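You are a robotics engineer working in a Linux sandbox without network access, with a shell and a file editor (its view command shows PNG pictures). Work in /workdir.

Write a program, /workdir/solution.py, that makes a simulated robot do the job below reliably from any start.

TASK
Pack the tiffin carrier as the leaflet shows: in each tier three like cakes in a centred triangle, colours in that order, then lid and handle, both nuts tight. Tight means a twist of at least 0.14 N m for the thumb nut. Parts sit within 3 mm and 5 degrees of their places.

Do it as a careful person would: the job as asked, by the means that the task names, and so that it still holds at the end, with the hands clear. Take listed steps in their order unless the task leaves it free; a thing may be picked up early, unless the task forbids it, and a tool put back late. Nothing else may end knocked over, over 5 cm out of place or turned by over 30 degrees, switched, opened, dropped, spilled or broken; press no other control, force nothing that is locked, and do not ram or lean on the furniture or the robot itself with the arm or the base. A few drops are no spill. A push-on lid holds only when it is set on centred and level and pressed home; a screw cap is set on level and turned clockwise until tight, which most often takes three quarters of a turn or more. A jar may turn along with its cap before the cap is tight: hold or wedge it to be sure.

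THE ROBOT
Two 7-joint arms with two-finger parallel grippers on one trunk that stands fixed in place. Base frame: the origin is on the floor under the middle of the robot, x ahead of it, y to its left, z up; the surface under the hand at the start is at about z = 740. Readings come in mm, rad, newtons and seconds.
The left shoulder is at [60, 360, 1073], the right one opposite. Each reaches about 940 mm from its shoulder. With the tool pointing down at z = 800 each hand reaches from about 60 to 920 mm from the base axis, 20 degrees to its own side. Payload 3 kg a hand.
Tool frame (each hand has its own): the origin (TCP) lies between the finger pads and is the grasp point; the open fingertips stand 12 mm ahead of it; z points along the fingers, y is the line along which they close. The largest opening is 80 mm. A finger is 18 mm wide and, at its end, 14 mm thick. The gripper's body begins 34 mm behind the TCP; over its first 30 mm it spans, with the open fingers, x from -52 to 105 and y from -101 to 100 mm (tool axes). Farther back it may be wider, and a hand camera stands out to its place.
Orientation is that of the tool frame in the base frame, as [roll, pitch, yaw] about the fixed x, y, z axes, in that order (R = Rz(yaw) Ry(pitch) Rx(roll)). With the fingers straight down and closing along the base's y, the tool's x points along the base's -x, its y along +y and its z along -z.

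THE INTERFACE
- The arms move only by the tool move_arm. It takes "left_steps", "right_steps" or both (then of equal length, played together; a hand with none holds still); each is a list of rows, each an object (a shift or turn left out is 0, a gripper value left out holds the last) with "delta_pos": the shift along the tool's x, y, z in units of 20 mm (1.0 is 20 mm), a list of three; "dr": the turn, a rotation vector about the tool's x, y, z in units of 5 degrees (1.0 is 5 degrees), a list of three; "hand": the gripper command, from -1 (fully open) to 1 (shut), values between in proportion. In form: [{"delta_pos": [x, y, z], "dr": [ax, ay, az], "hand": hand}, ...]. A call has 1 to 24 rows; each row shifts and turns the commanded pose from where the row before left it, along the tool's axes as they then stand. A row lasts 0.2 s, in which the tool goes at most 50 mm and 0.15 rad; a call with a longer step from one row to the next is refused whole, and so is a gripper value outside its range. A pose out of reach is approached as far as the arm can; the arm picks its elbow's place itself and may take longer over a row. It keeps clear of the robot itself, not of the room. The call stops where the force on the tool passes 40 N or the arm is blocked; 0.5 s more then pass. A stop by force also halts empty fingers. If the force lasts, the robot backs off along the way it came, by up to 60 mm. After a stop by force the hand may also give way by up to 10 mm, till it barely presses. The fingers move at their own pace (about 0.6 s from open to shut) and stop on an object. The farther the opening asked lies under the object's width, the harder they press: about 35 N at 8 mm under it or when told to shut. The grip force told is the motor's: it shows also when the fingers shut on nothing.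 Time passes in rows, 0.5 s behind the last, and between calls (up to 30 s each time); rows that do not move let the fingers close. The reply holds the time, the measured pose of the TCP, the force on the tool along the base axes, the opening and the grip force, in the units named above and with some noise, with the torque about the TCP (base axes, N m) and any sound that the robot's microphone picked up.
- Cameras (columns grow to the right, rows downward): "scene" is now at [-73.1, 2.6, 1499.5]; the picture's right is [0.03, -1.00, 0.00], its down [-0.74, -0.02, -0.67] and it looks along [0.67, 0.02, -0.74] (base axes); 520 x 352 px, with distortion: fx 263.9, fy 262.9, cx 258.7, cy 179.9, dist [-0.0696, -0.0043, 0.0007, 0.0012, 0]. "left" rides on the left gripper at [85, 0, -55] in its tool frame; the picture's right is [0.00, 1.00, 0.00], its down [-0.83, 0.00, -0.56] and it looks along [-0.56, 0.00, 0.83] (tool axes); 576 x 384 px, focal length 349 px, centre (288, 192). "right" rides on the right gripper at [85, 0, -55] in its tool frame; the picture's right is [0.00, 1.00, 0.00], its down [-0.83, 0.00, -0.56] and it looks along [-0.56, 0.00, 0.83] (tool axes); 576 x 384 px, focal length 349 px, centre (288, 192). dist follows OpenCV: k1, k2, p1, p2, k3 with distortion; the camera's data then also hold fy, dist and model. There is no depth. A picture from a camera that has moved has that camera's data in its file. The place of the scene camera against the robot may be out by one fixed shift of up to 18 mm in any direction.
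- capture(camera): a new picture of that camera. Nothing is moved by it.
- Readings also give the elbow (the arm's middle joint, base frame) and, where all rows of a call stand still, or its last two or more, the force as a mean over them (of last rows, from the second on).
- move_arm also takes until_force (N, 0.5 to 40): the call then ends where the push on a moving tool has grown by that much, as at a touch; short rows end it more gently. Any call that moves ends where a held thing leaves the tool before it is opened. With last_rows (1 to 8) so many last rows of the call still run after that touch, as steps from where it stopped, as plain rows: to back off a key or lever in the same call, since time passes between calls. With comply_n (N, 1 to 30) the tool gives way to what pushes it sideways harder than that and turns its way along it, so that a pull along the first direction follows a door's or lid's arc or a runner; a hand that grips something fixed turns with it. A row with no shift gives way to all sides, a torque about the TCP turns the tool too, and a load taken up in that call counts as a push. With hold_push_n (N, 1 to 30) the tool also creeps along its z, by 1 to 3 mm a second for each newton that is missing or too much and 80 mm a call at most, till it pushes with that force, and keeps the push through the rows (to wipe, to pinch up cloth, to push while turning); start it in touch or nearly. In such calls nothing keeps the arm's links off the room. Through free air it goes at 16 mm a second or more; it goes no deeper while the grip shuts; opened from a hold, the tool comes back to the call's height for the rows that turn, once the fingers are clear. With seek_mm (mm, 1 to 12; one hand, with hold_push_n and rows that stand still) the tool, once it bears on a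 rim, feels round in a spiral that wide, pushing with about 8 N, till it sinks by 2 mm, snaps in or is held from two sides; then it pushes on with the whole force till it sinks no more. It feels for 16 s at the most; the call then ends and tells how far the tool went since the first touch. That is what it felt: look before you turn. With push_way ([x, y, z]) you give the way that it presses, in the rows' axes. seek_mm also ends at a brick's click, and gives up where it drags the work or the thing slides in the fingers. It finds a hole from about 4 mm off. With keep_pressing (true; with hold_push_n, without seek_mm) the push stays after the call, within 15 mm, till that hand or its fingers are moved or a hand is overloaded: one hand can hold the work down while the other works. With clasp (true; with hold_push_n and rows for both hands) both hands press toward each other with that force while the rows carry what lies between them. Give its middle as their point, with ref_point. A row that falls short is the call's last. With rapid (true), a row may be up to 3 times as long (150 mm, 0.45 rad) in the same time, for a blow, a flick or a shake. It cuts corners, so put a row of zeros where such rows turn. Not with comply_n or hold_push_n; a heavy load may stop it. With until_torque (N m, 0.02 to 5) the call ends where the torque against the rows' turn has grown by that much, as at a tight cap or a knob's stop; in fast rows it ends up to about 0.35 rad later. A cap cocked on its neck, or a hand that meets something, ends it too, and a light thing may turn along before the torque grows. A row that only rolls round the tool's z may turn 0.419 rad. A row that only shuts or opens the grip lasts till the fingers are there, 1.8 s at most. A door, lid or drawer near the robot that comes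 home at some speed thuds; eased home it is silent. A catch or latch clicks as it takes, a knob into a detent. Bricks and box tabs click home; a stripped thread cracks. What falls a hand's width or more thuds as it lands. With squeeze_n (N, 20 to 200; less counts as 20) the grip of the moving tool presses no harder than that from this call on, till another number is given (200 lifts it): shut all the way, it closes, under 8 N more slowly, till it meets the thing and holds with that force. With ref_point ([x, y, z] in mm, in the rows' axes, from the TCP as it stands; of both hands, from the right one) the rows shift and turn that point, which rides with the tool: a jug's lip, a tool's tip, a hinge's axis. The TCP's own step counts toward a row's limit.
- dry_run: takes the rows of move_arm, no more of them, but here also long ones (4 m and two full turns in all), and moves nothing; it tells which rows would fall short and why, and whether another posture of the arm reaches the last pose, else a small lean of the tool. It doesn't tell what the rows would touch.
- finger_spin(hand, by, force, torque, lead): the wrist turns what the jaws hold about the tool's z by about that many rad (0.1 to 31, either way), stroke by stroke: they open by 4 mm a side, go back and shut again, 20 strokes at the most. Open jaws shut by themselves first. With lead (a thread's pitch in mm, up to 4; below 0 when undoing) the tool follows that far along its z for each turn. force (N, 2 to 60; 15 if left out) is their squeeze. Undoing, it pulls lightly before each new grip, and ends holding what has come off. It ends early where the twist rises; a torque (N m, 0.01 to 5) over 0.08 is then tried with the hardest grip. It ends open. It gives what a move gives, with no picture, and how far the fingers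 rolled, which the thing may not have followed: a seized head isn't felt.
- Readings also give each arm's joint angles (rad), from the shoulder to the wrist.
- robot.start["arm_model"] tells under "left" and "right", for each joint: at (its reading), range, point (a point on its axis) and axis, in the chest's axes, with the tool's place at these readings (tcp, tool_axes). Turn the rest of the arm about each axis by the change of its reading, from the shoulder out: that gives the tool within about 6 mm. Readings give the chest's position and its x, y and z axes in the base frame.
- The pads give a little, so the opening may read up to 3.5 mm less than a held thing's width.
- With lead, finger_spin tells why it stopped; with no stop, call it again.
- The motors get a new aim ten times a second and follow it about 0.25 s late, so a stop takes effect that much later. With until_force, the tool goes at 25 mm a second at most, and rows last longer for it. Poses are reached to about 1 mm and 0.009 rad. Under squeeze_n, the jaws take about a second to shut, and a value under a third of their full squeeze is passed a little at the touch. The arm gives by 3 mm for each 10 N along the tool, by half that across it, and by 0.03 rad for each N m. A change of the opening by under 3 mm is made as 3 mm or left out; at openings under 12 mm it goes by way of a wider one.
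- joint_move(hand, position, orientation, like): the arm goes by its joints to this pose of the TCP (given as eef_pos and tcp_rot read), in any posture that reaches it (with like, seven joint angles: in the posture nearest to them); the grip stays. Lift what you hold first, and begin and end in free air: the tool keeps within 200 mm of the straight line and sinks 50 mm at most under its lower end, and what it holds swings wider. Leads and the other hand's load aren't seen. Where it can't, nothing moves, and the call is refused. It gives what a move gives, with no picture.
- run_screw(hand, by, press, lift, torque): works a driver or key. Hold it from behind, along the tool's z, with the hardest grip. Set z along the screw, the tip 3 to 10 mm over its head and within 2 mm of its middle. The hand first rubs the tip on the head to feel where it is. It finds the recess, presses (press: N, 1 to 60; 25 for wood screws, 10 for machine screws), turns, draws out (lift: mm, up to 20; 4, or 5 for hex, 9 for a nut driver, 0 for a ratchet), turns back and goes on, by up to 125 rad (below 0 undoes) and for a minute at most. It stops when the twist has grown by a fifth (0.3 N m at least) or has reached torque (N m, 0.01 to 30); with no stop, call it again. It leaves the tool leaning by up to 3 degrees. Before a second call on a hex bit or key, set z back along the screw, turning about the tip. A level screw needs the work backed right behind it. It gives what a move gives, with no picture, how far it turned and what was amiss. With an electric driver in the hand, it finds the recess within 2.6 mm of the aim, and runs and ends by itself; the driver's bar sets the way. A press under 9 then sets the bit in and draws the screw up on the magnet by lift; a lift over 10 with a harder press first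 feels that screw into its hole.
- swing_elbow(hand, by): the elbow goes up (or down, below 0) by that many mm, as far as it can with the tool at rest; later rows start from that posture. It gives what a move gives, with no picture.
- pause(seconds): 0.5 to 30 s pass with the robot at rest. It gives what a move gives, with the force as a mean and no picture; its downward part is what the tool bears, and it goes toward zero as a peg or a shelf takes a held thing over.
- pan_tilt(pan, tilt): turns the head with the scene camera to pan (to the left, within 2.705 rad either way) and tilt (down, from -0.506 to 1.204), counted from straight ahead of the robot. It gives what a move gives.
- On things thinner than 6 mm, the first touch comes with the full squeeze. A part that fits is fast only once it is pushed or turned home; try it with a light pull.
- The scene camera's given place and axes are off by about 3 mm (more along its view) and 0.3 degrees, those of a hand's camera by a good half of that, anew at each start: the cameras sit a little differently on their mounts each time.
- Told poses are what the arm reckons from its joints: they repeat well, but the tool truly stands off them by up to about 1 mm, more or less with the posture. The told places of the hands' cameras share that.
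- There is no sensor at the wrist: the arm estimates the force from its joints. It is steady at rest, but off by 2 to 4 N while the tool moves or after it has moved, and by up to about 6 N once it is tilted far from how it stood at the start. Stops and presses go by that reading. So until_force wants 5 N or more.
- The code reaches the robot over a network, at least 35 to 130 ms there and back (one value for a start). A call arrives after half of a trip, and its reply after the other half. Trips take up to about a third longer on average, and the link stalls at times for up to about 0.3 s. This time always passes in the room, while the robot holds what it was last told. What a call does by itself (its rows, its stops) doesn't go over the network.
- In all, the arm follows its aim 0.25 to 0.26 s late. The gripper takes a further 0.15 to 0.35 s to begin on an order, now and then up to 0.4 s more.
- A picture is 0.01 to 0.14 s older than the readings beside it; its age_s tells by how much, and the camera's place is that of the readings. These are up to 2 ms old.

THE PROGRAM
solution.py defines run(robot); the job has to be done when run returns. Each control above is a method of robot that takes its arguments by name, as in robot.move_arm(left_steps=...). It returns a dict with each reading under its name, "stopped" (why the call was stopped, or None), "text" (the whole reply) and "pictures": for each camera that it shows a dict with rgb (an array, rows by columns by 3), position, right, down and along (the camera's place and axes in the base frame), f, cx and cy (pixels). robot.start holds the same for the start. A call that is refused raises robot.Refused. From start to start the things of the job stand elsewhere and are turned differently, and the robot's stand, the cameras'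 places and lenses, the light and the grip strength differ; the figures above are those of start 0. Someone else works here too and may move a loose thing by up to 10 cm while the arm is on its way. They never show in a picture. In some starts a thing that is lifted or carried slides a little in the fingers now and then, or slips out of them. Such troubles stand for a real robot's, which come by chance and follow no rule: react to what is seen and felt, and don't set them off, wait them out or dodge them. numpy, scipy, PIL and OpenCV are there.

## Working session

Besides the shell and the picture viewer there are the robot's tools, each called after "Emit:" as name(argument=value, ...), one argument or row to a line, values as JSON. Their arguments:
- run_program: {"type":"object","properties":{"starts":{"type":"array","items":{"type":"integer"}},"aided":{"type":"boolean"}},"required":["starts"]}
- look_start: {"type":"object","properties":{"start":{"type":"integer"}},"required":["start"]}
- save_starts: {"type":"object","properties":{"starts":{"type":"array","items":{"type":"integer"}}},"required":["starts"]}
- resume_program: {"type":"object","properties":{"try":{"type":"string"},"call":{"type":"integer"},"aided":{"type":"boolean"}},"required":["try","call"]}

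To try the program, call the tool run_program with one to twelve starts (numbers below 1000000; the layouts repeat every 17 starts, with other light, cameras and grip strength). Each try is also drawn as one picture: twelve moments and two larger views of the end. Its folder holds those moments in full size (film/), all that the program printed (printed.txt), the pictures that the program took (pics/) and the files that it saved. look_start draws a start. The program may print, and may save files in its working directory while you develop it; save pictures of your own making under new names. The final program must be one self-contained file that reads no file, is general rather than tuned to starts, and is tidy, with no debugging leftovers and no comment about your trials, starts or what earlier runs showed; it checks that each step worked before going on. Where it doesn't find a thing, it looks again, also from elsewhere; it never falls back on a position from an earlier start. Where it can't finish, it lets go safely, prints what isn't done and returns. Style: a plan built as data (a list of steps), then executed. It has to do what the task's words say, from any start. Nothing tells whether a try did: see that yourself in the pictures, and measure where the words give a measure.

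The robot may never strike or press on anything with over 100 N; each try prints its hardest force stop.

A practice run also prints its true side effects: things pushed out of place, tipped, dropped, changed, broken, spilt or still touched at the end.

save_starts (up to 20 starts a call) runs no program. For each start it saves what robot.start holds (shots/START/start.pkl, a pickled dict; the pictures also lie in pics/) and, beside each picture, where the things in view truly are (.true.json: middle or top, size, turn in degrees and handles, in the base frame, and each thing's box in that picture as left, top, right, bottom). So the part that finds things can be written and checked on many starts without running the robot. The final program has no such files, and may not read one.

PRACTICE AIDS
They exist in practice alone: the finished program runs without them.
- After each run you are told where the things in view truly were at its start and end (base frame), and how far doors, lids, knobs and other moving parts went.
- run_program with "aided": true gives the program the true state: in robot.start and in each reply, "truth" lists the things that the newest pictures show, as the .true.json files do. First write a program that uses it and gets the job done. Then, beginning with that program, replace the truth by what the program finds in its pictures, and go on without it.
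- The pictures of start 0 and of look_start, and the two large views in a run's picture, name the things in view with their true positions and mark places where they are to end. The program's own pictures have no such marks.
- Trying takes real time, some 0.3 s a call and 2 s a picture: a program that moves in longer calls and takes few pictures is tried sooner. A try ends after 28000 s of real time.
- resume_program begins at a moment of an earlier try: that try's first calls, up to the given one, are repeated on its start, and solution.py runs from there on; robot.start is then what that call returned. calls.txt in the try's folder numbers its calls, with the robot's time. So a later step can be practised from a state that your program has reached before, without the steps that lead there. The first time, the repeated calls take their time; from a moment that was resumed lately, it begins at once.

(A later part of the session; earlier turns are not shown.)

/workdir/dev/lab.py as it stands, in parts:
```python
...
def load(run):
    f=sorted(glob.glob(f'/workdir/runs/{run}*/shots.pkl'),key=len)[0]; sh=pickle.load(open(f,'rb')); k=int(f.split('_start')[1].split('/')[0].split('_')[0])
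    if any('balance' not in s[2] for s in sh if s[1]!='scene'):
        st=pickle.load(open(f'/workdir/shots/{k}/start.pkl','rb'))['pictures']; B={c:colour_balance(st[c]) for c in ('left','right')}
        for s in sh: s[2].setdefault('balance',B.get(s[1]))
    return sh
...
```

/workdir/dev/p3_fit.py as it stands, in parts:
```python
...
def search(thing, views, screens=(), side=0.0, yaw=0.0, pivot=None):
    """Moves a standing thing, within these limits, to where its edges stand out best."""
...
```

```bash
cd /workdir; cat dev/lab.py tmp/v.py dev/mkresume.py; ls runs/059_start28
```

```text
import sys,pickle,glob,os
sys.path.insert(0,'/workdir/dev')
for f in sorted(glob.glob('/workdir/dev/p[0-9]_*.py')): exec(compile(open(f).read(),f,'exec'))
np.set_printoptions(suppress=True,precision=2,linewidth=170)
def load(run):
    f=sorted(glob.glob(f'/workdir/runs/{run}*/shots.pkl'),key=len)[0]; sh=pickle.load(open(f,'rb')); k=int(f.split('_start')[1].split('/')[0].split('_')[0])
    if any('balance' not in s[2] for s in sh if s[1]!='scene'):
        st=pickle.load(open(f'/workdir/shots/{k}/start.pkl','rb'))['pictures']; B={c:colour_balance(st[c]) for c in ('left','right')}
        for s in sh: s[2].setdefault('balance',B.get(s[1]))
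    return sh
NOM=np.eye(4); _a=math.atan2(85,125); NOM[:3]=np.c_[[0,1,0],[-math.cos(_a),0,-math.sin(_a)],[-math.sin(_a),0,math.cos(_a)],[85,0,-55]]
def view(s,mount=None):
    tag,c,r=s; mount=r.get('mount',np.zeros(6)) if mount is None else mount; p=r['pictures'][c]
    told=np.eye(4); told[:3]=np.c_[p['right'],p['down'],p['along'],p['position']]
    gap=r['state'][c+'_finger_gap'] if 'state' in r else 80
    return View(p,told@inverse(NOM),gap,mount,r['balance'])
def draw(v,bodies,screens=(),zoom=2,fitted=True,crop=None):
    im=np.clip(v.rgb[...,::-1],0,255).astype(np.uint8); im=cv2.resize(im,None,fx=zoom,fy=zoom,interpolation=cv2.INTER_CUBIC)
    cam=v.camera
    if fitted and hasattr(v,'fitted'): v.camera=v.fitted
    sol=list(bodies)+list(screens); allp=[]
    for b in bodies:
        P,T,W=v.edges_of(b,sol)
        if not len(P): continue
        X=carried(b.pose,P); t,n,tr=v.find_edges(X,T@b.pose[:3,:3].T,W,1.5); uv=v.project(X); allp.append(uv)
        ok=(np.abs(((t-uv)*n).sum(1))<1)&(tr>.3)
        for u,o in zip(uv,ok): cv2.circle(im,tuple(((u+.5)*zoom*16-8).astype(int)),10,(255,0,0) if o else (0,0,255),-1,cv2.LINE_AA,4)
    v.camera=cam
    if crop and allp:
        a=np.vstack(allp); c=(a.min(0)+a.max(0))/2*zoom; h=(a.max(0)-a.min(0)).max()/2*zoom+12*zoom
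        M=np.array([[1,0,h-c[0]],[0,1,h-c[1]]])*(crop/2/h); im=cv2.warpAffine(im,M,(crop,crop),flags=cv2.INTER_LINEAR)
    return np.ascontiguousarray(im[::-1,::-1])
def tile(ims,cols,out='/workdir/tmp/s.png'):
    ims=list(ims)
    while len(ims)%cols: ims.append(ims[0]*0)
    cv2.imwrite(out,np.vstack([np.hstack(ims[i:i+cols]) for i in range(0,len(ims),cols)]))
def desc(b): return '%s yaw %.2f tilt %.2f sup %.2f n %d'%(place_of(b.pose),yaw_of(b.pose),tilt_of(b.pose),b.support,b.seen)
def groups(items):
    """items: (body, views). Per edge group: least-squares outward and upward offset in mm."""
    G={}
    for b,views in items:
        for v in views:
            cam=v.camera; v.camera=v.fitted
            for k,e in enumerate(b.kind.edges(carried(inverse(b.pose),v.eye))):
                if not len(e.points): continue
                X=carried(b.pose,e.points); s=v.shows(X,[b])
                if s.sum()<2: continue
                X=X[s]; T=e.tangents[s]@b.pose[:3,:3].T; t,n,tr=v.find_edges(X,T,np.tile(e.tint,(len(X),1)),2.5); uv=v.project(X)
                out=np.cross(T,UP); vert=norm(out)<.3
                out[vert]=np.cross(T,v.eye-X)[vert]; out=unit(out)
                G.setdefault(k,[]).append(np.c_[((v.project(X+out)-uv)*n).sum(1),((v.project(X+UP)-uv)*n).sum(1),((t-uv)*n).sum(1),tr])
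            v.camera=cam
    for k,g in G.items():
        g=np.vstack(g); x=np.zeros(2)
        for c in (2,1,.7,.5,.5,.5):
            w=g[:,3]/(1+((g[:,2]-g[:,:2]@x)/c)**2)**2
            x=np.linalg.solve(g[:,:2].T@(g[:,:2]*w[:,None])+np.eye(2)*.05,g[:,:2].T@(w*g[:,2]))
        r=g[:,2]-g[:,:2]@x; ok=(np.abs(r)<1)&(g[:,3]>.3)
        print(' group',k,'n',len(g),'out %.2f up %.2f'%tuple(x),'inl %.2f rms %.2f'%(ok.mean(),np.sqrt((r[ok]**2).mean()) if ok.any() else 0))
def survey_shots(k): return load(f'{"009" if k<9 else "010"}_start{k}')
def true_things(shots):
    out=[]
    for s in shots:
        for t in s[2].get('truth',[]):
            if not any(u['name']==t['name'] and norm(np.subtract(u['centre'],t['centre']))<12 for u in out): out.append(t)
    return out
KEY={'frame':'frame','green tier':'tier','pink tier':'tier','cream tier':'tier','lid':'lid','handle':'handle','thumb nut':'nut','red cake':'ang','green cake':'pandan','yellow cake':'apam'}
def match(thing,T):
    c=[t for t in T if KEY.get(thing.kind.name,'#') in t['name']]
    if not c: return None
    t=min(c,key=lambda t:norm(vec(*t['centre'][:2])-thing.place[:2]))
    return np.r_[thing.place[:2]-t['centre'][:2],thing.place[2]-(t['centre'][2]-t['size'][2]/2),wrap(yaw_of(thing.pose)-t['yaw'],180) if thing.kind.period else 0]
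KINDS={k.name:k for k in STOCK}
class FakeRobot:
    def __init__(s,state):
        s.start={'chest position':[0,0,1073],'pictures':{c:{'rgb':np.zeros((8,8,3),np.uint8)} for c in ('left','right')},**state}
def room_at(shot,cls=None):
    r=shot[2]; H=(cls or Packer)(FakeRobot(r['state']))
    for n,p,packed,held in r['things']:
        t=Thing(KINDS[n],p); H.things.append(t)
        if packed: H.packed.append(t)
        if held: H.held=t
    H.table_top=np.float32([[390,-620],[1090,-620],[1090,680],[390,680]]).reshape(-1,1,2)
    return H
def LOG(*a): pass
exec(open('/workdir/dev/lab.py').read())
sh=load(sys.argv[1]); ims=[]
for i in eval(sys.argv[2]):
    H=room_at(sh[i]); v=view(sh[i]); things=[t for t in H.things if t.kind.edges] if len(sys.argv)>5 else []
    im=draw(v,things,zoom=float(sys.argv[4])); cv2.putText(im,str(i),(5,25),0,.8,(0,255,255),2); ims.append(im)
tile(ims,int(sys.argv[3]))
"""python3 dev/mkresume.py RUN SHOT FIRST_STEP LAST_STEP [recover]: wrapper that restores the believed state."""
exec(open('/workdir/dev/lab.py').read())
sh=load(sys.argv[1]); i=int(sys.argv[2]); r=sh[i][2]
H=room_at(sh[0]); H.read_survey([view(s) for s in sh[:8]])
last={s[1]:s[2] for s in sh[:i+1]}
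things=[(n,np.round(p,4).tolist(),bool(k)) for n,p,k,h in r['things']]
open('/workdir/dev/resume.py','w').write(f'''

def run(robot):
    robot.start.setdefault('chest position', [0, 0, 1073])
    robot.start['pictures'] = {{c: robot.capture(camera=c)['pictures'][c] for c in ('left', 'right')}}
    H = Packer(robot); ROOM.append(H)
    K = {{k.name: k for k in STOCK}}
    for n, p, k in {things}:
        H.things.append(Thing(K[n], np.array(p)))
        if k: H.packed.append(H.things[-1])
    H.table_top = np.float32({H.table_top.tolist()})
    for arm, m, b in zip(H.arms, {[last[c]['mount'].tolist() for c in ('left','right')]}, {[last[c]['balance'].tolist() for c in ('left','right')]}):
        arm.mount, arm.balance = np.array(m), np.array(b)
    if H.packed: H.site = Thing(CARRIER, H.packed[0].pose)
    try:
        if {len(sys.argv)>5}: print(carry_out(H, Step('recover', Packer.recover)))
        for step in PLAN[{sys.argv[3]}:{sys.argv[4]}] + [LAST_STEP]:
            ok = carry_out(H, step); print(step.name, ok)
            if not ok: break
    finally: save()
''')
calls.txt
film
film.png
log.txt
notes.txt
pics
printed.txt
shots.pkl
solution.py
```

```bash
cd /workdir; python3 tmp/v.py 059_start28 "[127,128,135,136,141,143]" 3 1.1 e
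```

```text
(no output)
```

View /workdir/tmp/s.png

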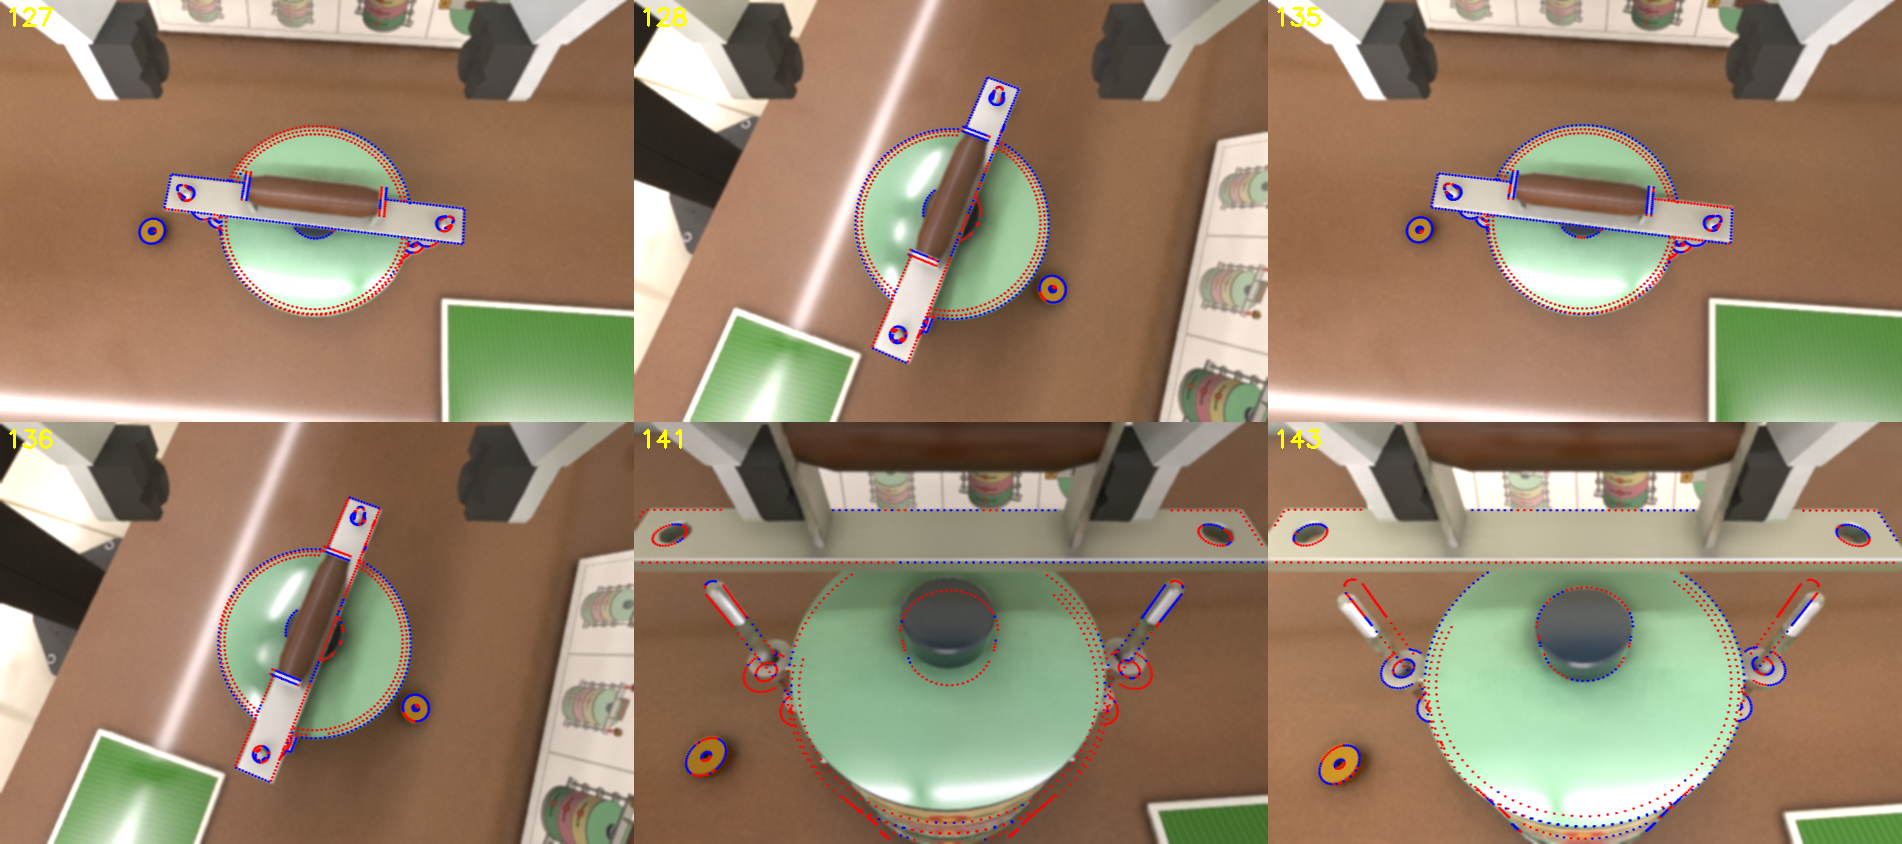

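```bash
cd /workdir; grep -n "green cake" runs/059_start32/notes.txt | grep -v "^.*:        " | cut -c1-200
```

```text
96:[62] 584s r under gap 52.0 grip 0.0 Fz 1.3 green cake [ 772.42 -140.46  740.  ] yaw 0.0 in hand [-7.37 -0.37 72.74] tilt 0.0 sup 0.98/315
98:[62] 593s r taken gap 33.4 grip 1.8 Fz 1.3 green cake [ 772.16 -140.36  740.  ] yaw 0.0 in hand [-2.26 -0.37 22.59] tilt 0.0 sup 0.98/315
153:[79] 768s l fill gap 40.9 grip 0.1 Fz 0.3 green cake
156:[81] 781s r under gap 52.0 grip 0.1 Fz 0.6 green cake [ 780.3  -160.21  740.  ] yaw -0.0 in hand [ 7.78 -0.81 72.19] tilt 0.0 sup 0.98/315
158:[81] 790s r taken gap 33.1 grip 3.3 Fz 2.2 green cake [ 779.85 -160.06  740.  ] yaw 0.0 in hand [ 1.54 -0.32 21.97] tilt 0.0 sup 0.98/315
160:[82] 796s r sight gap 33.1 grip 3.0 Fz 0.6 green cake [668.63  61.62 938.3 ] yaw 50.0 in hand [ 1.54 -0.   21.97] tilt 0.3 sup 0.98/315
165:[83] 802s r sight gap 33.1 grip 2.2 Fz 2.3 green cake [669.26  60.46 849.23] yaw 49.9 in hand [ 1.39  0.   20.74] tilt 0.3 sup 0.98/315
174:[85] 822s l fill gap 40.9 grip 0.1 Fz 0.0 green cake
177:[85] 822s l staging gap 40.9 grip 0.1 Fz 0.0 green cake [ 712.12 -459.86  741.16] yaw 0.0  tilt 0.0 sup 0.92/324
178:[88] 836s r under gap 52.0 grip 0.2 Fz 1.8 green cake [ 709.73 -459.67  741.22] yaw 0.0 in hand [ 0.19  0.31 73.18] tilt 0.0 sup 0.92/324
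180:[88] 846s r taken gap 34.0 grip 1.2 Fz 2.5 green cake [ 709.8  -459.54  740.99] yaw 0.0 in hand [-0.48 -0.7  21.62] tilt 0.1 sup 0.92/324
182:[90] 870s r under gap 51.9 grip 0.0 Fz -0.4 green cake [ 717.07 -541.46  740.  ] yaw 0.0 in hand [-7.85  0.27 72.68] tilt 0.0 sup 0.92/324
184:[90] 886s r taken gap 31.6 grip 2.5 Fz 1.1 green cake [ 717.51 -541.25  740.  ] yaw -0.0 in hand [-2.54 -0.23 22.36] tilt 0.0 sup 0.92/324
186:[91] 895s r sight gap 31.6 grip 2.4 Fz 0.2 green cake [708.6   39.24 936.5 ] yaw -30.3 in hand [-2.54 -0.   22.36] tilt 0.3 sup 0.92/324
191:[92] 898s r sight gap 31.6 grip 2.5 Fz 1.2 green cake [707.5   38.49 849.48] yaw -30.0 in hand [-2.49  0.   21.88] tilt 0.4 sup 0.92/324
201:[94] 918s l fill gap 40.9 grip 0.0 Fz 0.8 green cake
204:[94] 918s l staging gap 40.9 grip 0.0 Fz 0.8 green cake [ 592.98 -450.75  743.82] yaw 0.0  tilt 0.0 sup 0.81/137
205:[97] 935s r under gap 51.6 grip 0.1 Fz 0.8 green cake [ 590.46 -451.57  743.64] yaw 0.0 in hand [ 0.02  0.21 72.86] tilt 0.0 sup 0.81/137
207:[97] 943s r taken gap 34.2 grip 1.0 Fz 2.0 green cake [ 590.36 -450.99  743.58] yaw 0.0 in hand [-0.09  0.49 21.92] tilt 0.0 sup 0.81/137
209:[99] 967s r under gap 52.0 grip 0.0 Fz -0.1 green cake [ 601.99 -539.5   740.  ] yaw 0.0 in hand [ 0.41  0.46 71.7 ] tilt 0.0 sup 0.81/137
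211:[99] 984s r taken gap 31.6 grip 2.5 Fz -0.4 green cake [ 602.37 -539.24  740.  ] yaw 0.0 in hand [-0.16  0.06 21.4 ] tilt 0.0 sup 0.81/137
213:[100] 992s r sight gap 31.6 grip 1.9 Fz 1.0 green cake [668.31  16.67 938.4 ] yaw 29.7 in hand [-0.16  0.   21.4 ] tilt 0.1 sup 0.81/137
218:[101] 996s r sight gap 31.6 grip 2.4 Fz 1.7 green cake [668.44  16.38 849.98] yaw 29.6 in hand [-0.16  0.   20.62] tilt 0.1 sup 0.81/137
229:[103] 1015s l fill gap 40.9 grip 0.1 Fz 0.9 green cake
```

```bash
cd /workdir; python3 - <<'E'
import re
L=open('runs/059_start32/log.txt').read().split('\n')
for i,l in enumerate(L):
    m=re.search(r'gap ([\d.]+) grip ([-\d.]+)',l)
    if m and 25<float(m[1])<38 and 4<float(m[2])<25: print(i,l[:250])
E
```

```text
194 [56] 493.3 l move_arm n2 [34.0]  -> [ 656.3 -280.   769.2] h -230.1 t 35.1 F [-1.  -0.3  0.5] M [0.11 0.09 0.02] gap 28.1 grip 13.6 stopped in row 2 (left hand): the held thing left the tool; the commanded pose is now the measured one <left joints al
266 [65] 632.3 r move_arm n2 [34.0]  -> [ 854.8 -105.2  759.6] h -179.8 t 46.4 F [-0.2  2.9  1.2] M [-0.18 -0.22 -0.31] gap 27.9 grip 12.2 stopped in row 2 (right hand): the held thing left the tool; the commanded pose is now the measured one <right join
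415 [97] 940.7 r move_arm n2 [34.0]  -> [ 590.6 -451.4  765.5] h 39.7 t 0.3 F [ 0.3 -1.3  2. ] M [ 0.07 -0.33  0.12] gap 28.6 grip 15.7 stopped in row 2 (right hand): the held thing left the tool; the commanded pose is now the measured one <right joints 
```

```bash
cd /workdir; sed -n '190,200p;262,272p;410,470p' runs/059_start32/log.txt | cut -c1-210; python3 - <<'E'
exec(open('/workdir/dev/lab.py').read())
sh=load('059_start32')
for i in (0,1,2,3,4,5,6,7,61,62,80,88,96,97,99,103):
    print(i,[(t['name'][8:],t['centre'],t.get('size'),{k:v for k,v in t.items() if k not in('name','centre','size','box','yaw')}) for t in sh[i][2].get('truth',[]) if 'pandan' in t['name'] or 'green' in t['name'] and 'tier' not in t['name']])
E
```

```text
[55] 483.8 l move_arm n10   -> [ 618.2 -241.6  828.7] h -184.5 t 23.6 F [-0.6  0.2  0.6] M [-0.01 -0.04 -0.05] gap 80.0 grip 0.0  <left joints allow a turn about the tool's z of: [1.745, -4.538]>
[55] 486.1 l move_arm n9   -> [ 656.5 -280.3  819.5] h -230.0 t 35.0 F [-0.5  0.9  0.3] M [ 0.07  0.09 -0.11] gap 80.0 grip 0.1  <left joints allow a turn about the tool's z of: [0.873, -5.585]>
[55] 487.6 l move_arm n2 [52.0]  -> [ 656.4 -280.4  819.5] h -230.0 t 35.0 F [-0.5  0.9  0.3] M [ 0.07  0.1  -0.11] gap 52.0 grip 0.1  <left joints allow a turn about the tool's z of: [0.873, -5.585]>
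[56] 489.1 l move_arm n4   -> [ 654.9 -279.8  796.3] h -230.0 t 35.0 F [-0.9  0.7  1. ] M [0.15 0.08 0.06] gap 52.0 grip 0.0  <left joints allow a turn about the tool's z of: [0.873, -5.585]>
[56] 492.1 l move_arm n11  {'until_force': 8} -> [ 656.3 -280.   768.9] h -230.0 t 35.0 F [-1.1  0.   0.2] M [0.11 0.1  0.03] gap 52.0 grip 0.1  <left joints allow a turn about the tool's z of: [0.698, -5.411]>
[56] 493.3 l move_arm n2 [34.0]  -> [ 656.3 -280.   769.2] h -230.1 t 35.1 F [-1.  -0.3  0.5] M [0.11 0.09 0.02] gap 28.1 grip 13.6 stopped in row 2 (left hand): the held thing left the tool; the commanded pose
[56] 494.5 l pause n0  {'seconds': 0.6} -> [ 656.3 -280.   769.1] h -230.1 t 35.0 F [-1.2 -0.1  0.2] M [0.12 0.09 0.03] gap 34.0 grip 1.2 
[56] 495.7 l pause n0  {'seconds': 0.6} -> [ 656.3 -280.   769.1] h -230.1 t 35.0 F [-1.1 -0.1  0.1] M [0.11 0.08 0.03] gap 34.0 grip 0.6 
[56] 497.1 l move_arm n4   -> [ 656.6 -280.1  794.7] h -230.1 t 35.1 F [-0.1  0.4 -1.2] M [ 0.08 -0.08 -0.07] gap 34.0 grip 0.7  <left joints allow a turn about the tool's z of: [0.873, -5.585]>
[56] 499.9 l move_arm n9   -> [ 656.5 -280.   969.2] h -230.1 t 35.0 F [0.2 0.2 0. ] M [0.09 0.17 0.02] gap 34.0 grip 0.9  <left joints allow a turn about the tool's z of: [0.873, -5.411]>
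[56] 502.9 l move_arm n12   -> [ 683.4 -142.7  969.9] h -151.5 t 35.2 F [-0.9  0.2  0.3] M [ 0.16 -0.09  0.1 ] gap 34.0 grip 1.1  <left joints allow a turn about the tool's z of: [2.094, -3.665]>
[64] 624.2 r move_arm n4   -> [ 855.3 -105.9  810.5] h -179.7 t 45.9 F [-0.7  1.4 -0.3] M [-0.2  -0.43  0.02] gap 80.0 grip 0.0  <right joints allow a turn about the tool's z of: [5.411, -1.92]>
[64] 625.6 r move_arm n2 [52.0]  -> [ 855.4 -106.   810.6] h -179.7 t 45.9 F [-0.7  1.5 -0.3] M [-0.2  -0.43  0.02] gap 52.0 grip 0.1  <right joints allow a turn about the tool's z of: [5.411, -1.92]>
[65] 627.2 r move_arm n4   -> [ 855.2 -104.5  788. ] h -180.2 t 45.9 F [-0.2  1.3  1. ] M [ 0.03 -0.3  -0.16] gap 52.0 grip 0.0  <right joints allow a turn about the tool's z of: [5.411, -1.92]>
[65] 630.0 r move_arm n11  {'until_force': 8} -> [ 855.  -106.1  760.8] h -180.2 t 45.9 F [0.4 2.2 1.2] M [-0.12 -0.19 -0.23] gap 52.0 grip 0.0  <right joints allow a turn about the tool's z of: [5.236, -1.92]>
[65] 631.0 r move_arm n2   -> [ 854.8 -105.1  759.7] h -179.8 t 46.4 F [-0.3  2.8  1.2] M [-0.2  -0.21 -0.31] gap 52.0 grip 0.1  <right joints allow a turn about the tool's z of: [5.236, -1.92]>
[65] 632.3 r move_arm n2 [34.0]  -> [ 854.8 -105.2  759.6] h -179.8 t 46.4 F [-0.2  2.9  1.2] M [-0.18 -0.22 -0.31] gap 27.9 grip 12.2 stopped in row 2 (right hand): the held thing left the tool; the commanded 
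[65] 633.5 r pause n0  {'seconds': 0.6} -> [ 854.9 -105.2  759.6] h -179.8 t 46.4 F [-0.3  2.7  1.2] M [-0.2  -0.21 -0.33] gap 34.0 grip 1.4 
[65] 634.6 r pause n0  {'seconds': 0.6} -> [ 854.9 -105.2  759.6] h -179.8 t 46.4 F [-0.2  2.7  1.3] M [-0.19 -0.2  -0.32] gap 34.0 grip 1.4 
[65] 636.0 r move_arm n4   -> [ 854.9 -105.2  784.3] h -179.8 t 46.4 F [-0.4  1.2  0. ] M [-0.04 -0.37 -0.1 ] gap 34.0 grip 1.1  <right joints allow a turn about the tool's z of: [5.411, -1.92]>
[65] 638.3 r move_arm n8   -> [ 855.1 -105.7  936.7] h -179.8 t 46.3 F [-0.7  0.5  1.4] M [ 0.03 -0.11 -0.33] gap 34.0 grip 0.9  <right joints allow a turn about the tool's z of: [5.411, -1.745]>
[65] 641.1 r move_arm n11   -> [ 809.5 -181.7  936.3] h -251.9 t 46.4 F [ 0.5  1.5 -0.3] M [ 0.04 -0.17  0.15] gap 34.0 grip 1.2  <right joints allow a turn about the tool's z of: [3.316, -2.443]>
[94] 924.7 r move_arm n21   -> [ 520.4 -513.1 1017.7] h -18.6 t 9.8 F [-0.8  0.6  1.6] M [-0.31 -0.24  0.09] gap 79.6 grip 0.0  <right joints allow a turn about the tool's z of: [1.92, -3.665]>
[95] 928.2 r move_arm n6   -> [ 610.  -465.5  876.5] h -39.8 t 26.0 F [-1.6  0.9  1.3] M [-0.25 -0.31  0.03] gap 79.6 grip 0.0  <right joints allow a turn about the tool's z of: [1.92, -4.712]>
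[96] 933.8 r move_arm n16   -> [ 590.7 -451.6  816.5] h 40.2 t 0.1 F [-0.2  2.4  0.8] M [-0.21 -0.17  0.17] gap 79.6 grip 0.1  <right joints allow a turn about the tool's z of: [3.665, -3.491]>
[96] 935.2 r move_arm n2 [52.0]  -> [ 590.7 -451.6  816.5] h 40.1 t 0.1 F [-0.3  2.4  0.8] M [-0.23 -0.17  0.17] gap 51.6 grip 0.1  <right joints allow a turn about the tool's z of: [3.665, -3.491]>
[97] 936.8 r move_arm n4   -> [ 590.4 -451.   793.2] h 40.2 t 0.1 F [-0.5  0.6  1.8] M [-0.08 -0.26  0.15] gap 51.6 grip 0.1  <right joints allow a turn about the tool's z of: [3.665, -3.491]>
[97] 939.6 r move_arm n11  {'until_force': 8} -> [ 590.5 -451.3  765.5] h 40.2 t 0.1 F [ 0.2 -1.3  1.3] M [ 0.01 -0.29  0.19] gap 51.6 grip 0.0  <right joints allow a turn about the tool's z of: [3.665, -3.491]
[97] 940.7 r move_arm n2 [34.0]  -> [ 590.6 -451.4  765.5] h 39.7 t 0.3 F [ 0.3 -1.3  2. ] M [ 0.07 -0.33  0.12] gap 28.6 grip 15.7 stopped in row 2 (right hand): the held thing left the tool; the commanded pos
[97] 941.9 r pause n0  {'seconds': 0.6} -> [ 590.5 -451.4  765.5] h 39.7 t 0.3 F [ 0.2 -1.3  1.9] M [ 0.08 -0.32  0.11] gap 34.2 grip 1.5 
[97] 943.1 r pause n0  {'seconds': 0.6} -> [ 590.5 -451.4  765.5] h 39.7 t 0.3 F [ 0.1 -1.3  2. ] M [ 0.07 -0.33  0.11] gap 34.2 grip 1.0 
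[97] 944.6 r move_arm n4   -> [ 590.5 -451.6  790.5] h 39.7 t 0.3 F [-0.9  1.2  0.5] M [ 0.01 -0.21  0.04] gap 34.2 grip 1.6  <right joints allow a turn about the tool's z of: [3.665, -3.491]>
[97] 945.8 r move_arm n3   -> [ 590.3 -451.3  818.5] h 39.7 t 0.3 F [-1.4  1.4  0.5] M [-0.11 -0.29  0.1 ] gap 34.2 grip 1.2  <right joints allow a turn about the tool's z of: [3.665, -3.491]>
[97] 947.4 r move_arm n5   -> [ 600.3 -540.3  819.4] h 30.0 t 0.1 F [-0.7 -0.3  1. ] M [ 0.06 -0.2   0.08] gap 34.2 grip 1.4  <right joints allow a turn about the tool's z of: [3.491, -3.491]>
[97] 948.6 r move_arm n3   -> [ 599.8 -540.3  787. ] h 29.5 t 0.6 F [0.5 3.9 1.5] M [-0.44 -0.15  0.32] gap 34.2 grip 1.8  <right joints allow a turn about the tool's z of: [3.491, -3.491]>
[97] 950.0 r move_arm n4   -> [ 599.1 -540.1  767.2] h 29.5 t 0.5 F [0.3 1.  1.5] M [-0.21 -0.12  0.22] gap 34.2 grip 1.2  <right joints allow a turn about the tool's z of: [3.491, -3.491]>
[97] 951.0 r move_arm n2   -> [ 600.6 -539.7  768.5] h 30.0 t 0.0 F [0.3 0.1 0.7] M [-0.12 -0.11  0.2 ] gap 34.2 grip 1.1  <right joints allow a turn about the tool's z of: [3.491, -3.491]>
[97] 952.0 r move_arm n2   -> [ 599.6 -539.7  768.2] h 29.6 t 0.3 F [0.1 0.5 0.7] M [-0.18 -0.14  0.22] gap 33.9 grip 0.1  <right joints allow a turn about the tool's z of: [3.491, -3.491]>
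[97] 953.0 r move_arm n2   -> [ 600.1 -540.2  762.2] h 29.6 t 0.4 F [-0.3 -1.2  0.4] M [-0.12 -0.32  0.14] gap 34.0 grip 1.1  <right joints allow a turn about the tool's z of: [3.491, -3.491]>
[97] 954.4 r move_arm n2 [41.0]  -> [ 600.1 -540.1  761.3] h 29.6 t 0.4 F [-0.4 -0.8 -0.4] M [-0.17 -0.32  0.17] gap 40.9 grip 0.0  <right joints allow a turn about the tool's z of: [3.491, -3.491]>
[97] 956.0 r move_arm n5   -> [ 599.9 -540.1  806.3] h 29.6 t 0.4 F [-0.3  0.1  0.7] M [-0.19 -0.2   0.04] gap 40.9 grip 0.0  <right joints allow a turn about the tool's z of: [3.491, -3.491]>
[97] 960.3 r move_arm n15   -> [ 614.5 -557.1  873.5] h -48.6 t 26.1 F [-1.3  0.9  3.5] M [-0.24 -0.27  0.25] gap 40.9 grip 0.0  <right joints allow a turn about the tool's z of: [1.92, -4.712]>
[97] 961.6 r move_arm n2 [80.0]  -> [ 614.6 -557.   873.6] h -48.5 t 26.1 F [-1.2  0.6  3.7] M [-0.23 -0.28  0.24] gap 80.0 grip 0.2  <right joints allow a turn about the tool's z of: [1.92, -4.712]>
[98] 965.8 r move_arm n15   -> [ 602.8 -539.5  811.6] h 30.1 t 0.2 F [-0.6  2.6  0.2] M [-0.35 -0.3   0.21] gap 80.0 grip 0.1  <right joints allow a turn about the tool's z of: [3.491, -3.491]>
[98] 967.2 r move_arm n2 [52.0]  -> [ 602.3 -539.8  811.7] h 30.0 t 0.2 F [-0.3  2.2 -0.1] M [-0.29 -0.25  0.21] gap 52.0 grip 0.0  <right joints allow a turn about the tool's z of: [3.491, -3.491]>
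[99] 968.8 r move_arm n4   -> [ 602.5 -538.8  790.9] h 30.1 t 0.4 F [ 0.4  1.1 -0.6] M [-0.16 -0.13  0.19] gap 52.0 grip 0.0  <right joints allow a turn about the tool's z of: [3.491, -3.491]>
[99] 971.6 r move_arm n11  {'until_force': 8} -> [ 602.1 -539.3  761.7] h 30.0 t 0.2 F [-0.2  0.9  0.8] M [-0.23 -0.22  0.11] gap 52.0 grip 0.1  <right joints allow a turn about the tool's z of: [3.491, -3.491]
[99] 973.7 r move_arm n2 [34.0]  -> [ 602.1 -539.3  761.8] h 30.0 t 0.2 F [-0.6  0.8  0.9] M [-0.21 -0.26  0.11] gap 33.8 grip 0.4  <right joints allow a turn about the tool's z of: [3.491, -3.491]>
[99] 974.9 r pause n0  {'seconds': 0.6} -> [ 602.1 -539.4  761.8] h 30.0 t 0.2 F [-0.4  1.   0.6] M [-0.23 -0.25  0.1 ] gap 33.8 grip 0.2 
[99] 976.1 r pause n0  {'seconds': 0.6} -> [ 602.1 -539.4  761.8] h 30.0 t 0.2 F [-0.6  0.5  0.7] M [-0.18 -0.28  0.11] gap 33.8 grip 0.8 
[99] 977.3 r pause n0  {'seconds': 0.6} -> [ 602.1 -539.4  761.8] h 30.0 t 0.2 F [-0.3  0.5  0.6] M [-0.18 -0.25  0.13] gap 33.8 grip 0.1 
[99] 978.5 r pause n0  {'seconds': 0.6} -> [ 602.1 -539.4  761.8] h 30.0 t 0.2 F [-0.5  0.8  0.8] M [-0.2  -0.27  0.11] gap 33.8 grip 0.7 
[99] 979.9 r move_arm n2 [43.0]  -> [ 602.2 -539.4  761.8] h 30.0 t 0.2 F [-0.5  0.9  0.9] M [-0.22 -0.27  0.12] gap 42.8 grip 0.1  <right joints allow a turn about the tool's z of: [3.491, -3.491]>
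[99] 981.2 r move_arm n2 [33.0]  -> [ 602.2 -539.4  761.4] h 30.0 t 0.2 F [-0.6  1.1 -0.3] M [-0.17 -0.28  0.1 ] gap 31.8 grip 2.6 stopped in row 2 (right hand): the held thing left the tool; the commanded pose
[99] 982.4 r pause n0  {'seconds': 0.6} -> [ 602.2 -539.4  761.4] h 30.0 t 0.2 F [-0.8  1.3 -0.3] M [-0.18 -0.3   0.11] gap 31.6 grip 2.0 
[99] 983.6 r pause n0  {'seconds': 0.6} -> [ 602.2 -539.4  761.4] h 30.0 t 0.2 F [-0.7  1.1 -0.4] M [-0.17 -0.29  0.1 ] gap 31.6 grip 2.5 
[99] 985.0 r move_arm n4   -> [ 602.  -539.5  786.2] h 30.0 t 0.2 F [-0.1  0.3  0.7] M [ 0.17 -0.17  0.1 ] gap 31.6 grip 1.9  <right joints allow a turn about the tool's z of: [3.491, -3.491]>
[99] 987.0 r move_arm n6   -> [ 601.9 -539.2  908.1] h 30.0 t 0.2 F [1.2 1.1 0.6] M [-0.12  0.02  0.34] gap 31.6 grip 2.6  <right joints allow a turn about the tool's z of: [3.491, -2.967]>
[99] 992.4 r move_arm n24   -> [668.2  16.5 959.8] h 59.7 t 0.1 F [0.3 0.7 1. ] M [-0.08 -0.25  0.17] gap 31.6 grip 1.9  <right joints allow a turn about the tool's z of: [2.618, -3.491]>
[100] 994.0 r move_arm n3   -> [667.6  16.  944.9] h 60.2 t 0.2 F [0.3 0.9 2.8] M [-0.09 -0.08  0.15] gap 31.6 grip 2.4  <right joints allow a turn about the tool's z of: [2.618, -3.491]>
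[100] 996.0 r move_arm n7   -> [668.3  16.2 870.6] h 59.6 t 0.2 F [-0.5  0.6  1.7] M [-0.2  -0.2   0.23] gap 31.6 grip 2.4  <right joints allow a turn about the tool's z of: [2.967, -3.665]>
[101] 998.3 r move_arm n7   -> [668.   17.1 824.8] h 59.6 t 0.2 F [1.7 2.2 1.3] M [-0.32  0.12  0.  ] gap 31.6 grip 2.1  <right joints allow a turn about the tool's z of: [2.967, -3.665]>
[101] 999.3 r move_arm n2   -> [668.1  16.  824.8] h 60.1 t 0.7 F [2.1 2.3 1.4] M [-0.24  0.08  0.01] gap 31.6 grip 1.9  <right joints allow a turn about the tool's z of: [2.967, -3.665]>
[101] 1000.3 r move_arm n2   -> [668.1  17.3 824.5] h 59.6 t 0.2 F [1.4 1.4 1.4] M [-0.13  0.02  0.05] gap 31.6 grip 2.7  <right joints allow a turn about the tool's z of: [2.967, -3.665]>
[101] 1001.3 r move_arm n2   -> [668.3  16.2 824.8] h 60.2 t 0.2 F [1.8 1.3 0.6] M [-0.09  0.08  0.11] gap 31.6 grip 2.2  <right joints allow a turn about the tool's z of: [2.967, -3.665]>
[101] 1002.3 r move_arm n2   -> [667.   16.3 825.1] h 59.7 t 0.3 F [0.5 0.2 1. ] M [ 0.01 -0.06  0.11] gap 31.6 grip 2.4  <right joints allow a turn about the tool's z of: [2.967, -3.665]>
[101] 1003.3 r move_arm n2   -> [668.   16.5 819. ] h 59.7 t 0.2 F [ 1.4  1.4 -0.3] M [-0.16  0.01  0.15] gap 31.6 grip 2.0  <right joints allow a turn about the tool's z of: [2.967, -3.665]>
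[101] 1004.5 r move_arm n2 [41.0]  -> [668.1  16.5 819. ] h 59.7 t 0.2 F [ 1.6  1.4 -0.2] M [-0.16  0.03  0.14] gap 40.6 grip 0.0  <right joints allow a turn about the tool's z of: [2.967, -3.665]>
[101] 1006.1 r move_arm n5   -> [668.3  15.9 864. ] h 59.6 t 0.3 F [-0.1  1.4  0.9] M [-0.3  -0.12  0.09] gap 40.6 grip 0.0  <right joints allow a turn about the tool's z of: [2.967, -3.665]>
[101] 1007.3 r move_arm n3   -> [668.2  16.3 908.9] h 59.6 t 0.3 F [-0.1 -0.9  2.2] M [ 0.04 -0.11  0.1 ] gap 40.6 grip 0.1  <right joints allow a turn about the tool's z of: [2.793, -3.491]>
[101] 1009.4 r move_arm n7   -> [653.7  26.5 994.3] h 22.6 t 6.1 F [0.7 0.7 2.1] M [-0.25  0.08  0.16] gap 40.6 grip 0.0  <right joints allow a turn about the tool's z of: [1.92, -4.189]>
[101] 1011.0 r move_arm n2 [80.0]  -> [653.7  27.4 994.3] h 22.8 t 6.1 F [1.5 0.5 1.6] M [-0.2   0.19  0.17] gap 79.6 grip 0.0  <right joints allow a turn about the tool's z of: [1.92, -4.189]>
[102] 1014.9 r move_arm n16   -> [677.2  47.7 997.3] h -247.0 t 22.2 F [ 1.6  1.2 -2.3] M [-0.16  0.    0.15] gap 79.6 grip 0.0  <right joints allow a turn about the tool's z of: [3.316, -2.618]>
[103] 1020.0 r move_arm n20   -> [ 447.4 -519.5 1109.5] h -0.2 t 0.3 F [-1.   1.1 -0.2] M [-0.09 -0.03  0.02] gap 79.6 grip 0.1  <right joints allow a turn about the tool's z of: [2.618, -4.189]>
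[103] 1020.9 r move_arm n2   -> [ 450.4 -519.6 1109.7] h -0.1 t 0.3 F [-0.5  0.2 -0.2] M [ 0.   -0.03  0.01] gap 79.6 grip 0.0  <right joints allow a turn about the tool's z of: [2.618, -4.189]>
[103] 1024.7 l move_arm n15   -> [671.8  41.6 996.9] h -17.4 t 14.2 F [0.3 0.5 0.3] M [-0.14 -0.06 -0.12] gap 40.9 grip 0.0  <left joints allow a turn about the tool's z of: [4.014, -1.92]>
[103] 1026.1 l move_arm n2 [80.0]  -> [671.7  41.7 996.8] h -17.4 t 14.2 F [0.3 0.5 0.2] M [-0.14 -0.06 -0.13] gap 80.0 grip 0.0  <left joints allow a turn about the tool's z of: [4.014, -1.92]>
[104] 1029.8 l move_arm n15   -> [678.3  30.2 997.5] h -107.4 t 21.9 F [ 0.1 -1.1  0.3] M [ 0.03 -0.16  0.19] gap 80.0 grip 0.0  <left joints allow a turn about the tool's z of: [2.618, -3.316]>
[105] 1034.9 l move_arm n21   -> [719.8 443.1 956. ] h 36.9 t 25.8 F [0.9 0.3 1.3] M [-0.1  -0.1  -0.05] gap 80.0 grip 0.1  <left joints allow a turn about the tool's z of: [4.363, -1.745]>
[106] 1038.5 l move_arm n12   -> [728.5 497.2 827.2] h -14.9 t 0.2 F [0.1 0.  0.5] M [ 0.08 -0.03  0.01] gap 80.0 grip 0.0  <left joints allow a turn about the tool's z of: [3.665, -2.967]>
[106] 1040.3 l move_arm n2 [26.0]  -> [728.6 497.  827.3] h -14.9 t 0.2 F [-0.1 -0.1  0.5] M [ 0.08 -0.04  0.02] gap 25.6 grip 0.1  <left joints allow a turn about the tool's z of: [3.665, -2.967]>
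[107] 1042.1 l move_arm n4   -> [728.6 497.4 804.8] h -14.9 t 0.4 F [0.2 0.5 1.1] M [-0.11 -0.09  0.05] gap 25.6 grip 0.1  <left joints allow a turn about the tool's z of: [3.665, -2.967]>
[107] 1044.9 l move_arm n11  {'until_force': 8} -> [728.9 497.7 776.7] h -14.9 t 0.1 F [-1.3  0.7  1.7] M [-0.1  -0.1  -0.02] gap 25.6 grip 0.2  <left joints allow a turn about the tool's z of: [3.665, -2.967]>
0 [('up cake', [772.0, -140.0, 751.0], [37.0, 37.0, 23.0], {'tilt': 0, 'foot_top_z': [740.0, 763.0]}), ('up cake', [590.0, -449.0, 756.0], [37.0, 37.0, 23.0], {'tilt': 21, 'foot_top_z': [737.0, 776.0]}), ('up cake', [708.0, -458.0, 754.0], [37.0, 37.0, 23.0], {'tilt': 12, 'foot_top_z': [739.0, 770.0]})]
1 [('up cake', [772.0, -140.0, 751.0], [37.0, 37.0, 23.0], {'tilt': 0, 'foot_top_z': [740.0, 763.0]}), ('up cake', [590.0, -449.0, 756.0], [37.0, 37.0, 23.0], {'tilt': 21, 'foot_top_z': [737.0, 776.0]}), ('up cake', [708.0, -458.0, 754.0], [37.0, 37.0, 23.0], {'tilt': 12, 'foot_top_z': [739.0, 770.0]})]
2 [('up cake', [772.0, -140.0, 751.0], [37.0, 37.0, 23.0], {'tilt': 0, 'foot_top_z': [740.0, 763.0]}), ('up cake', [590.0, -449.0, 756.0], [37.0, 37.0, 23.0], {'tilt': 21, 'foot_top_z': [737.0, 776.0]}), ('up cake', [708.0, -458.0, 754.0], [37.0, 37.0, 23.0], {'tilt': 12, 'foot_top_z': [739.0, 770.0]})]
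3 [('up cake', [772.0, -140.0, 751.0], [37.0, 37.0, 23.0], {'tilt': 0, 'foot_top_z': [740.0, 763.0]}), ('up cake', [590.0, -449.0, 756.0], [37.0, 37.0, 23.0], {'tilt': 21, 'foot_top_z': [737.0, 776.0]}), ('up cake', [708.0, -458.0, 754.0], [37.0, 37.0, 23.0], {'tilt': 12, 'foot_top_z': [739.0, 770.0]})]
4 [('up cake', [772.0, -140.0, 751.0], [37.0, 37.0, 23.0], {'tilt': 0, 'foot_top_z': [740.0, 763.0]}), ('up cake', [590.0, -449.0, 756.0], [37.0, 37.0, 23.0], {'tilt': 21, 'foot_top_z': [737.0, 776.0]}), ('up cake', [708.0, -458.0, 754.0], [37.0, 37.0, 23.0], {'tilt': 12, 'foot_top_z': [739.0, 770.0]})]
5 [('up cake', [772.0, -140.0, 751.0], [37.0, 37.0, 23.0], {'tilt': 0, 'foot_top_z': [740.0, 763.0]}), ('up cake', [590.0, -449.0, 756.0], [37.0, 37.0, 23.0], {'tilt': 21, 'foot_top_z': [737.0, 776.0]}), ('up cake', [708.0, -458.0, 754.0], [37.0, 37.0, 23.0], {'tilt': 12, 'foot_top_z': [739.0, 770.0]})]
6 [('up cake', [772.0, -140.0, 751.0], [37.0, 37.0, 23.0], {'tilt': 0, 'foot_top_z': [740.0, 763.0]}), ('up cake', [590.0, -449.0, 756.0], [37.0, 37.0, 23.0], {'tilt': 21, 'foot_top_z': [737.0, 776.0]}), ('up cake', [708.0, -458.0, 754.0], [37.0, 37.0, 23.0], {'tilt': 12, 'foot_top_z': [739.0, 770.0]})]
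7 [('up cake', [772.0, -140.0, 751.0], [37.0, 37.0, 23.0], {'tilt': 0, 'foot_top_z': [740.0, 763.0]}), ('up cake', [590.0, -449.0, 756.0], [37.0, 37.0, 23.0], {'tilt': 21, 'foot_top_z': [737.0, 776.0]}), ('up cake', [708.0, -458.0, 754.0], [37.0, 37.0, 23.0], {'tilt': 12, 'foot_top_z': [739.0, 770.0]})]
61 [('up cake', [772.0, -140.0, 751.0], [37.0, 37.0, 23.0], {'tilt': 0, 'foot_top_z': [740.0, 763.0]}), ('up cake', [590.0, -449.0, 756.0], [37.0, 37.0, 23.0], {'tilt': 21, 'foot_top_z': [737.0, 776.0]}), ('up cake', [708.0, -458.0, 754.0], [37.0, 37.0, 23.0], {'tilt': 12, 'foot_top_z': [739.0, 770.0]})]
62 [('up cake', [772.0, -140.0, 751.0], [37.0, 37.0, 23.0], {'tilt': 0, 'foot_top_z': [740.0, 763.0]}), ('up cake', [590.0, -449.0, 756.0], [37.0, 37.0, 23.0], {'tilt': 21, 'foot_top_z': [737.0, 776.0]}), ('up cake', [708.0, -458.0, 754.0], [37.0, 37.0, 23.0], {'tilt': 12, 'foot_top_z': [739.0, 770.0]})]
80 [('up cake', [780.0, -160.0, 751.0], [37.0, 37.0, 23.0], {'tilt': 0, 'foot_top_z': [740.0, 763.0]}), ('up cake', [590.0, -449.0, 756.0], [37.0, 37.0, 23.0], {'tilt': 21, 'foot_top_z': [737.0, 776.0]}), ('up cake', [708.0, -458.0, 754.0], [37.0, 37.0, 23.0], {'tilt': 12, 'foot_top_z': [739.0, 770.0]})]
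88 [('up cake', [669.0, 62.0, 809.0], [37.0, 37.0, 23.0], {'tilt': 0, 'foot_top_z': [798.0, 821.0]}), ('up cake', [590.0, -449.0, 756.0], [37.0, 37.0, 23.0], {'tilt': 21, 'foot_top_z': [737.0, 776.0]}), ('up cake', [708.0, -458.0, 754.0], [37.0, 37.0, 23.0], {'tilt': 12, 'foot_top_z': [739.0, 770.0]})]
96 [('up cake', [669.0, 62.0, 809.0], [37.0, 37.0, 23.0], {'tilt': 0, 'foot_top_z': [798.0, 821.0]}), ('up cake', [590.0, -449.0, 756.0], [37.0, 37.0, 23.0], {'tilt': 21, 'foot_top_z': [737.0, 776.0]}), ('up cake', [706.0, 38.0, 809.0], [37.0, 37.0, 23.0], {'tilt': 0, 'foot_top_z': [798.0, 821.0]})]
97 [('up cake', [669.0, 62.0, 809.0], [37.0, 37.0, 23.0], {'tilt': 0, 'foot_top_z': [798.0, 821.0]}), ('up cake', [590.0, -449.0, 756.0], [37.0, 37.0, 23.0], {'tilt': 21, 'foot_top_z': [737.0, 776.0]}), ('up cake', [706.0, 38.0, 809.0], [37.0, 37.0, 23.0], {'tilt': 0, 'foot_top_z': [798.0, 821.0]})]
99 [('up cake', [669.0, 62.0, 809.0], [37.0, 37.0, 23.0], {'tilt': 0, 'foot_top_z': [798.0, 821.0]}), ('up cake', [602.0, -540.0, 751.0], [37.0, 37.0, 23.0], {'tilt': 1, 'foot_top_z': [739.0, 763.0]}), ('up cake', [706.0, 38.0, 809.0], [37.0, 37.0, 23.0], {'tilt': 0, 'foot_top_z': [798.0, 821.0]})]
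103 [('up cake', [669.0, 62.0, 809.0], [37.0, 37.0, 23.0], {'tilt': 0, 'foot_top_z': [798.0, 821.0]}), ('up cake', [669.0, 16.0, 809.0], [37.0, 37.0, 23.0], {'tilt': 1, 'foot_top_z': [797.0, 821.0]}), ('up cake', [706.0, 38.0, 809.0], [37.0, 37.0, 23.0], {'tilt': 0, 'foot_top_z': [798.0, 821.0]})]
```

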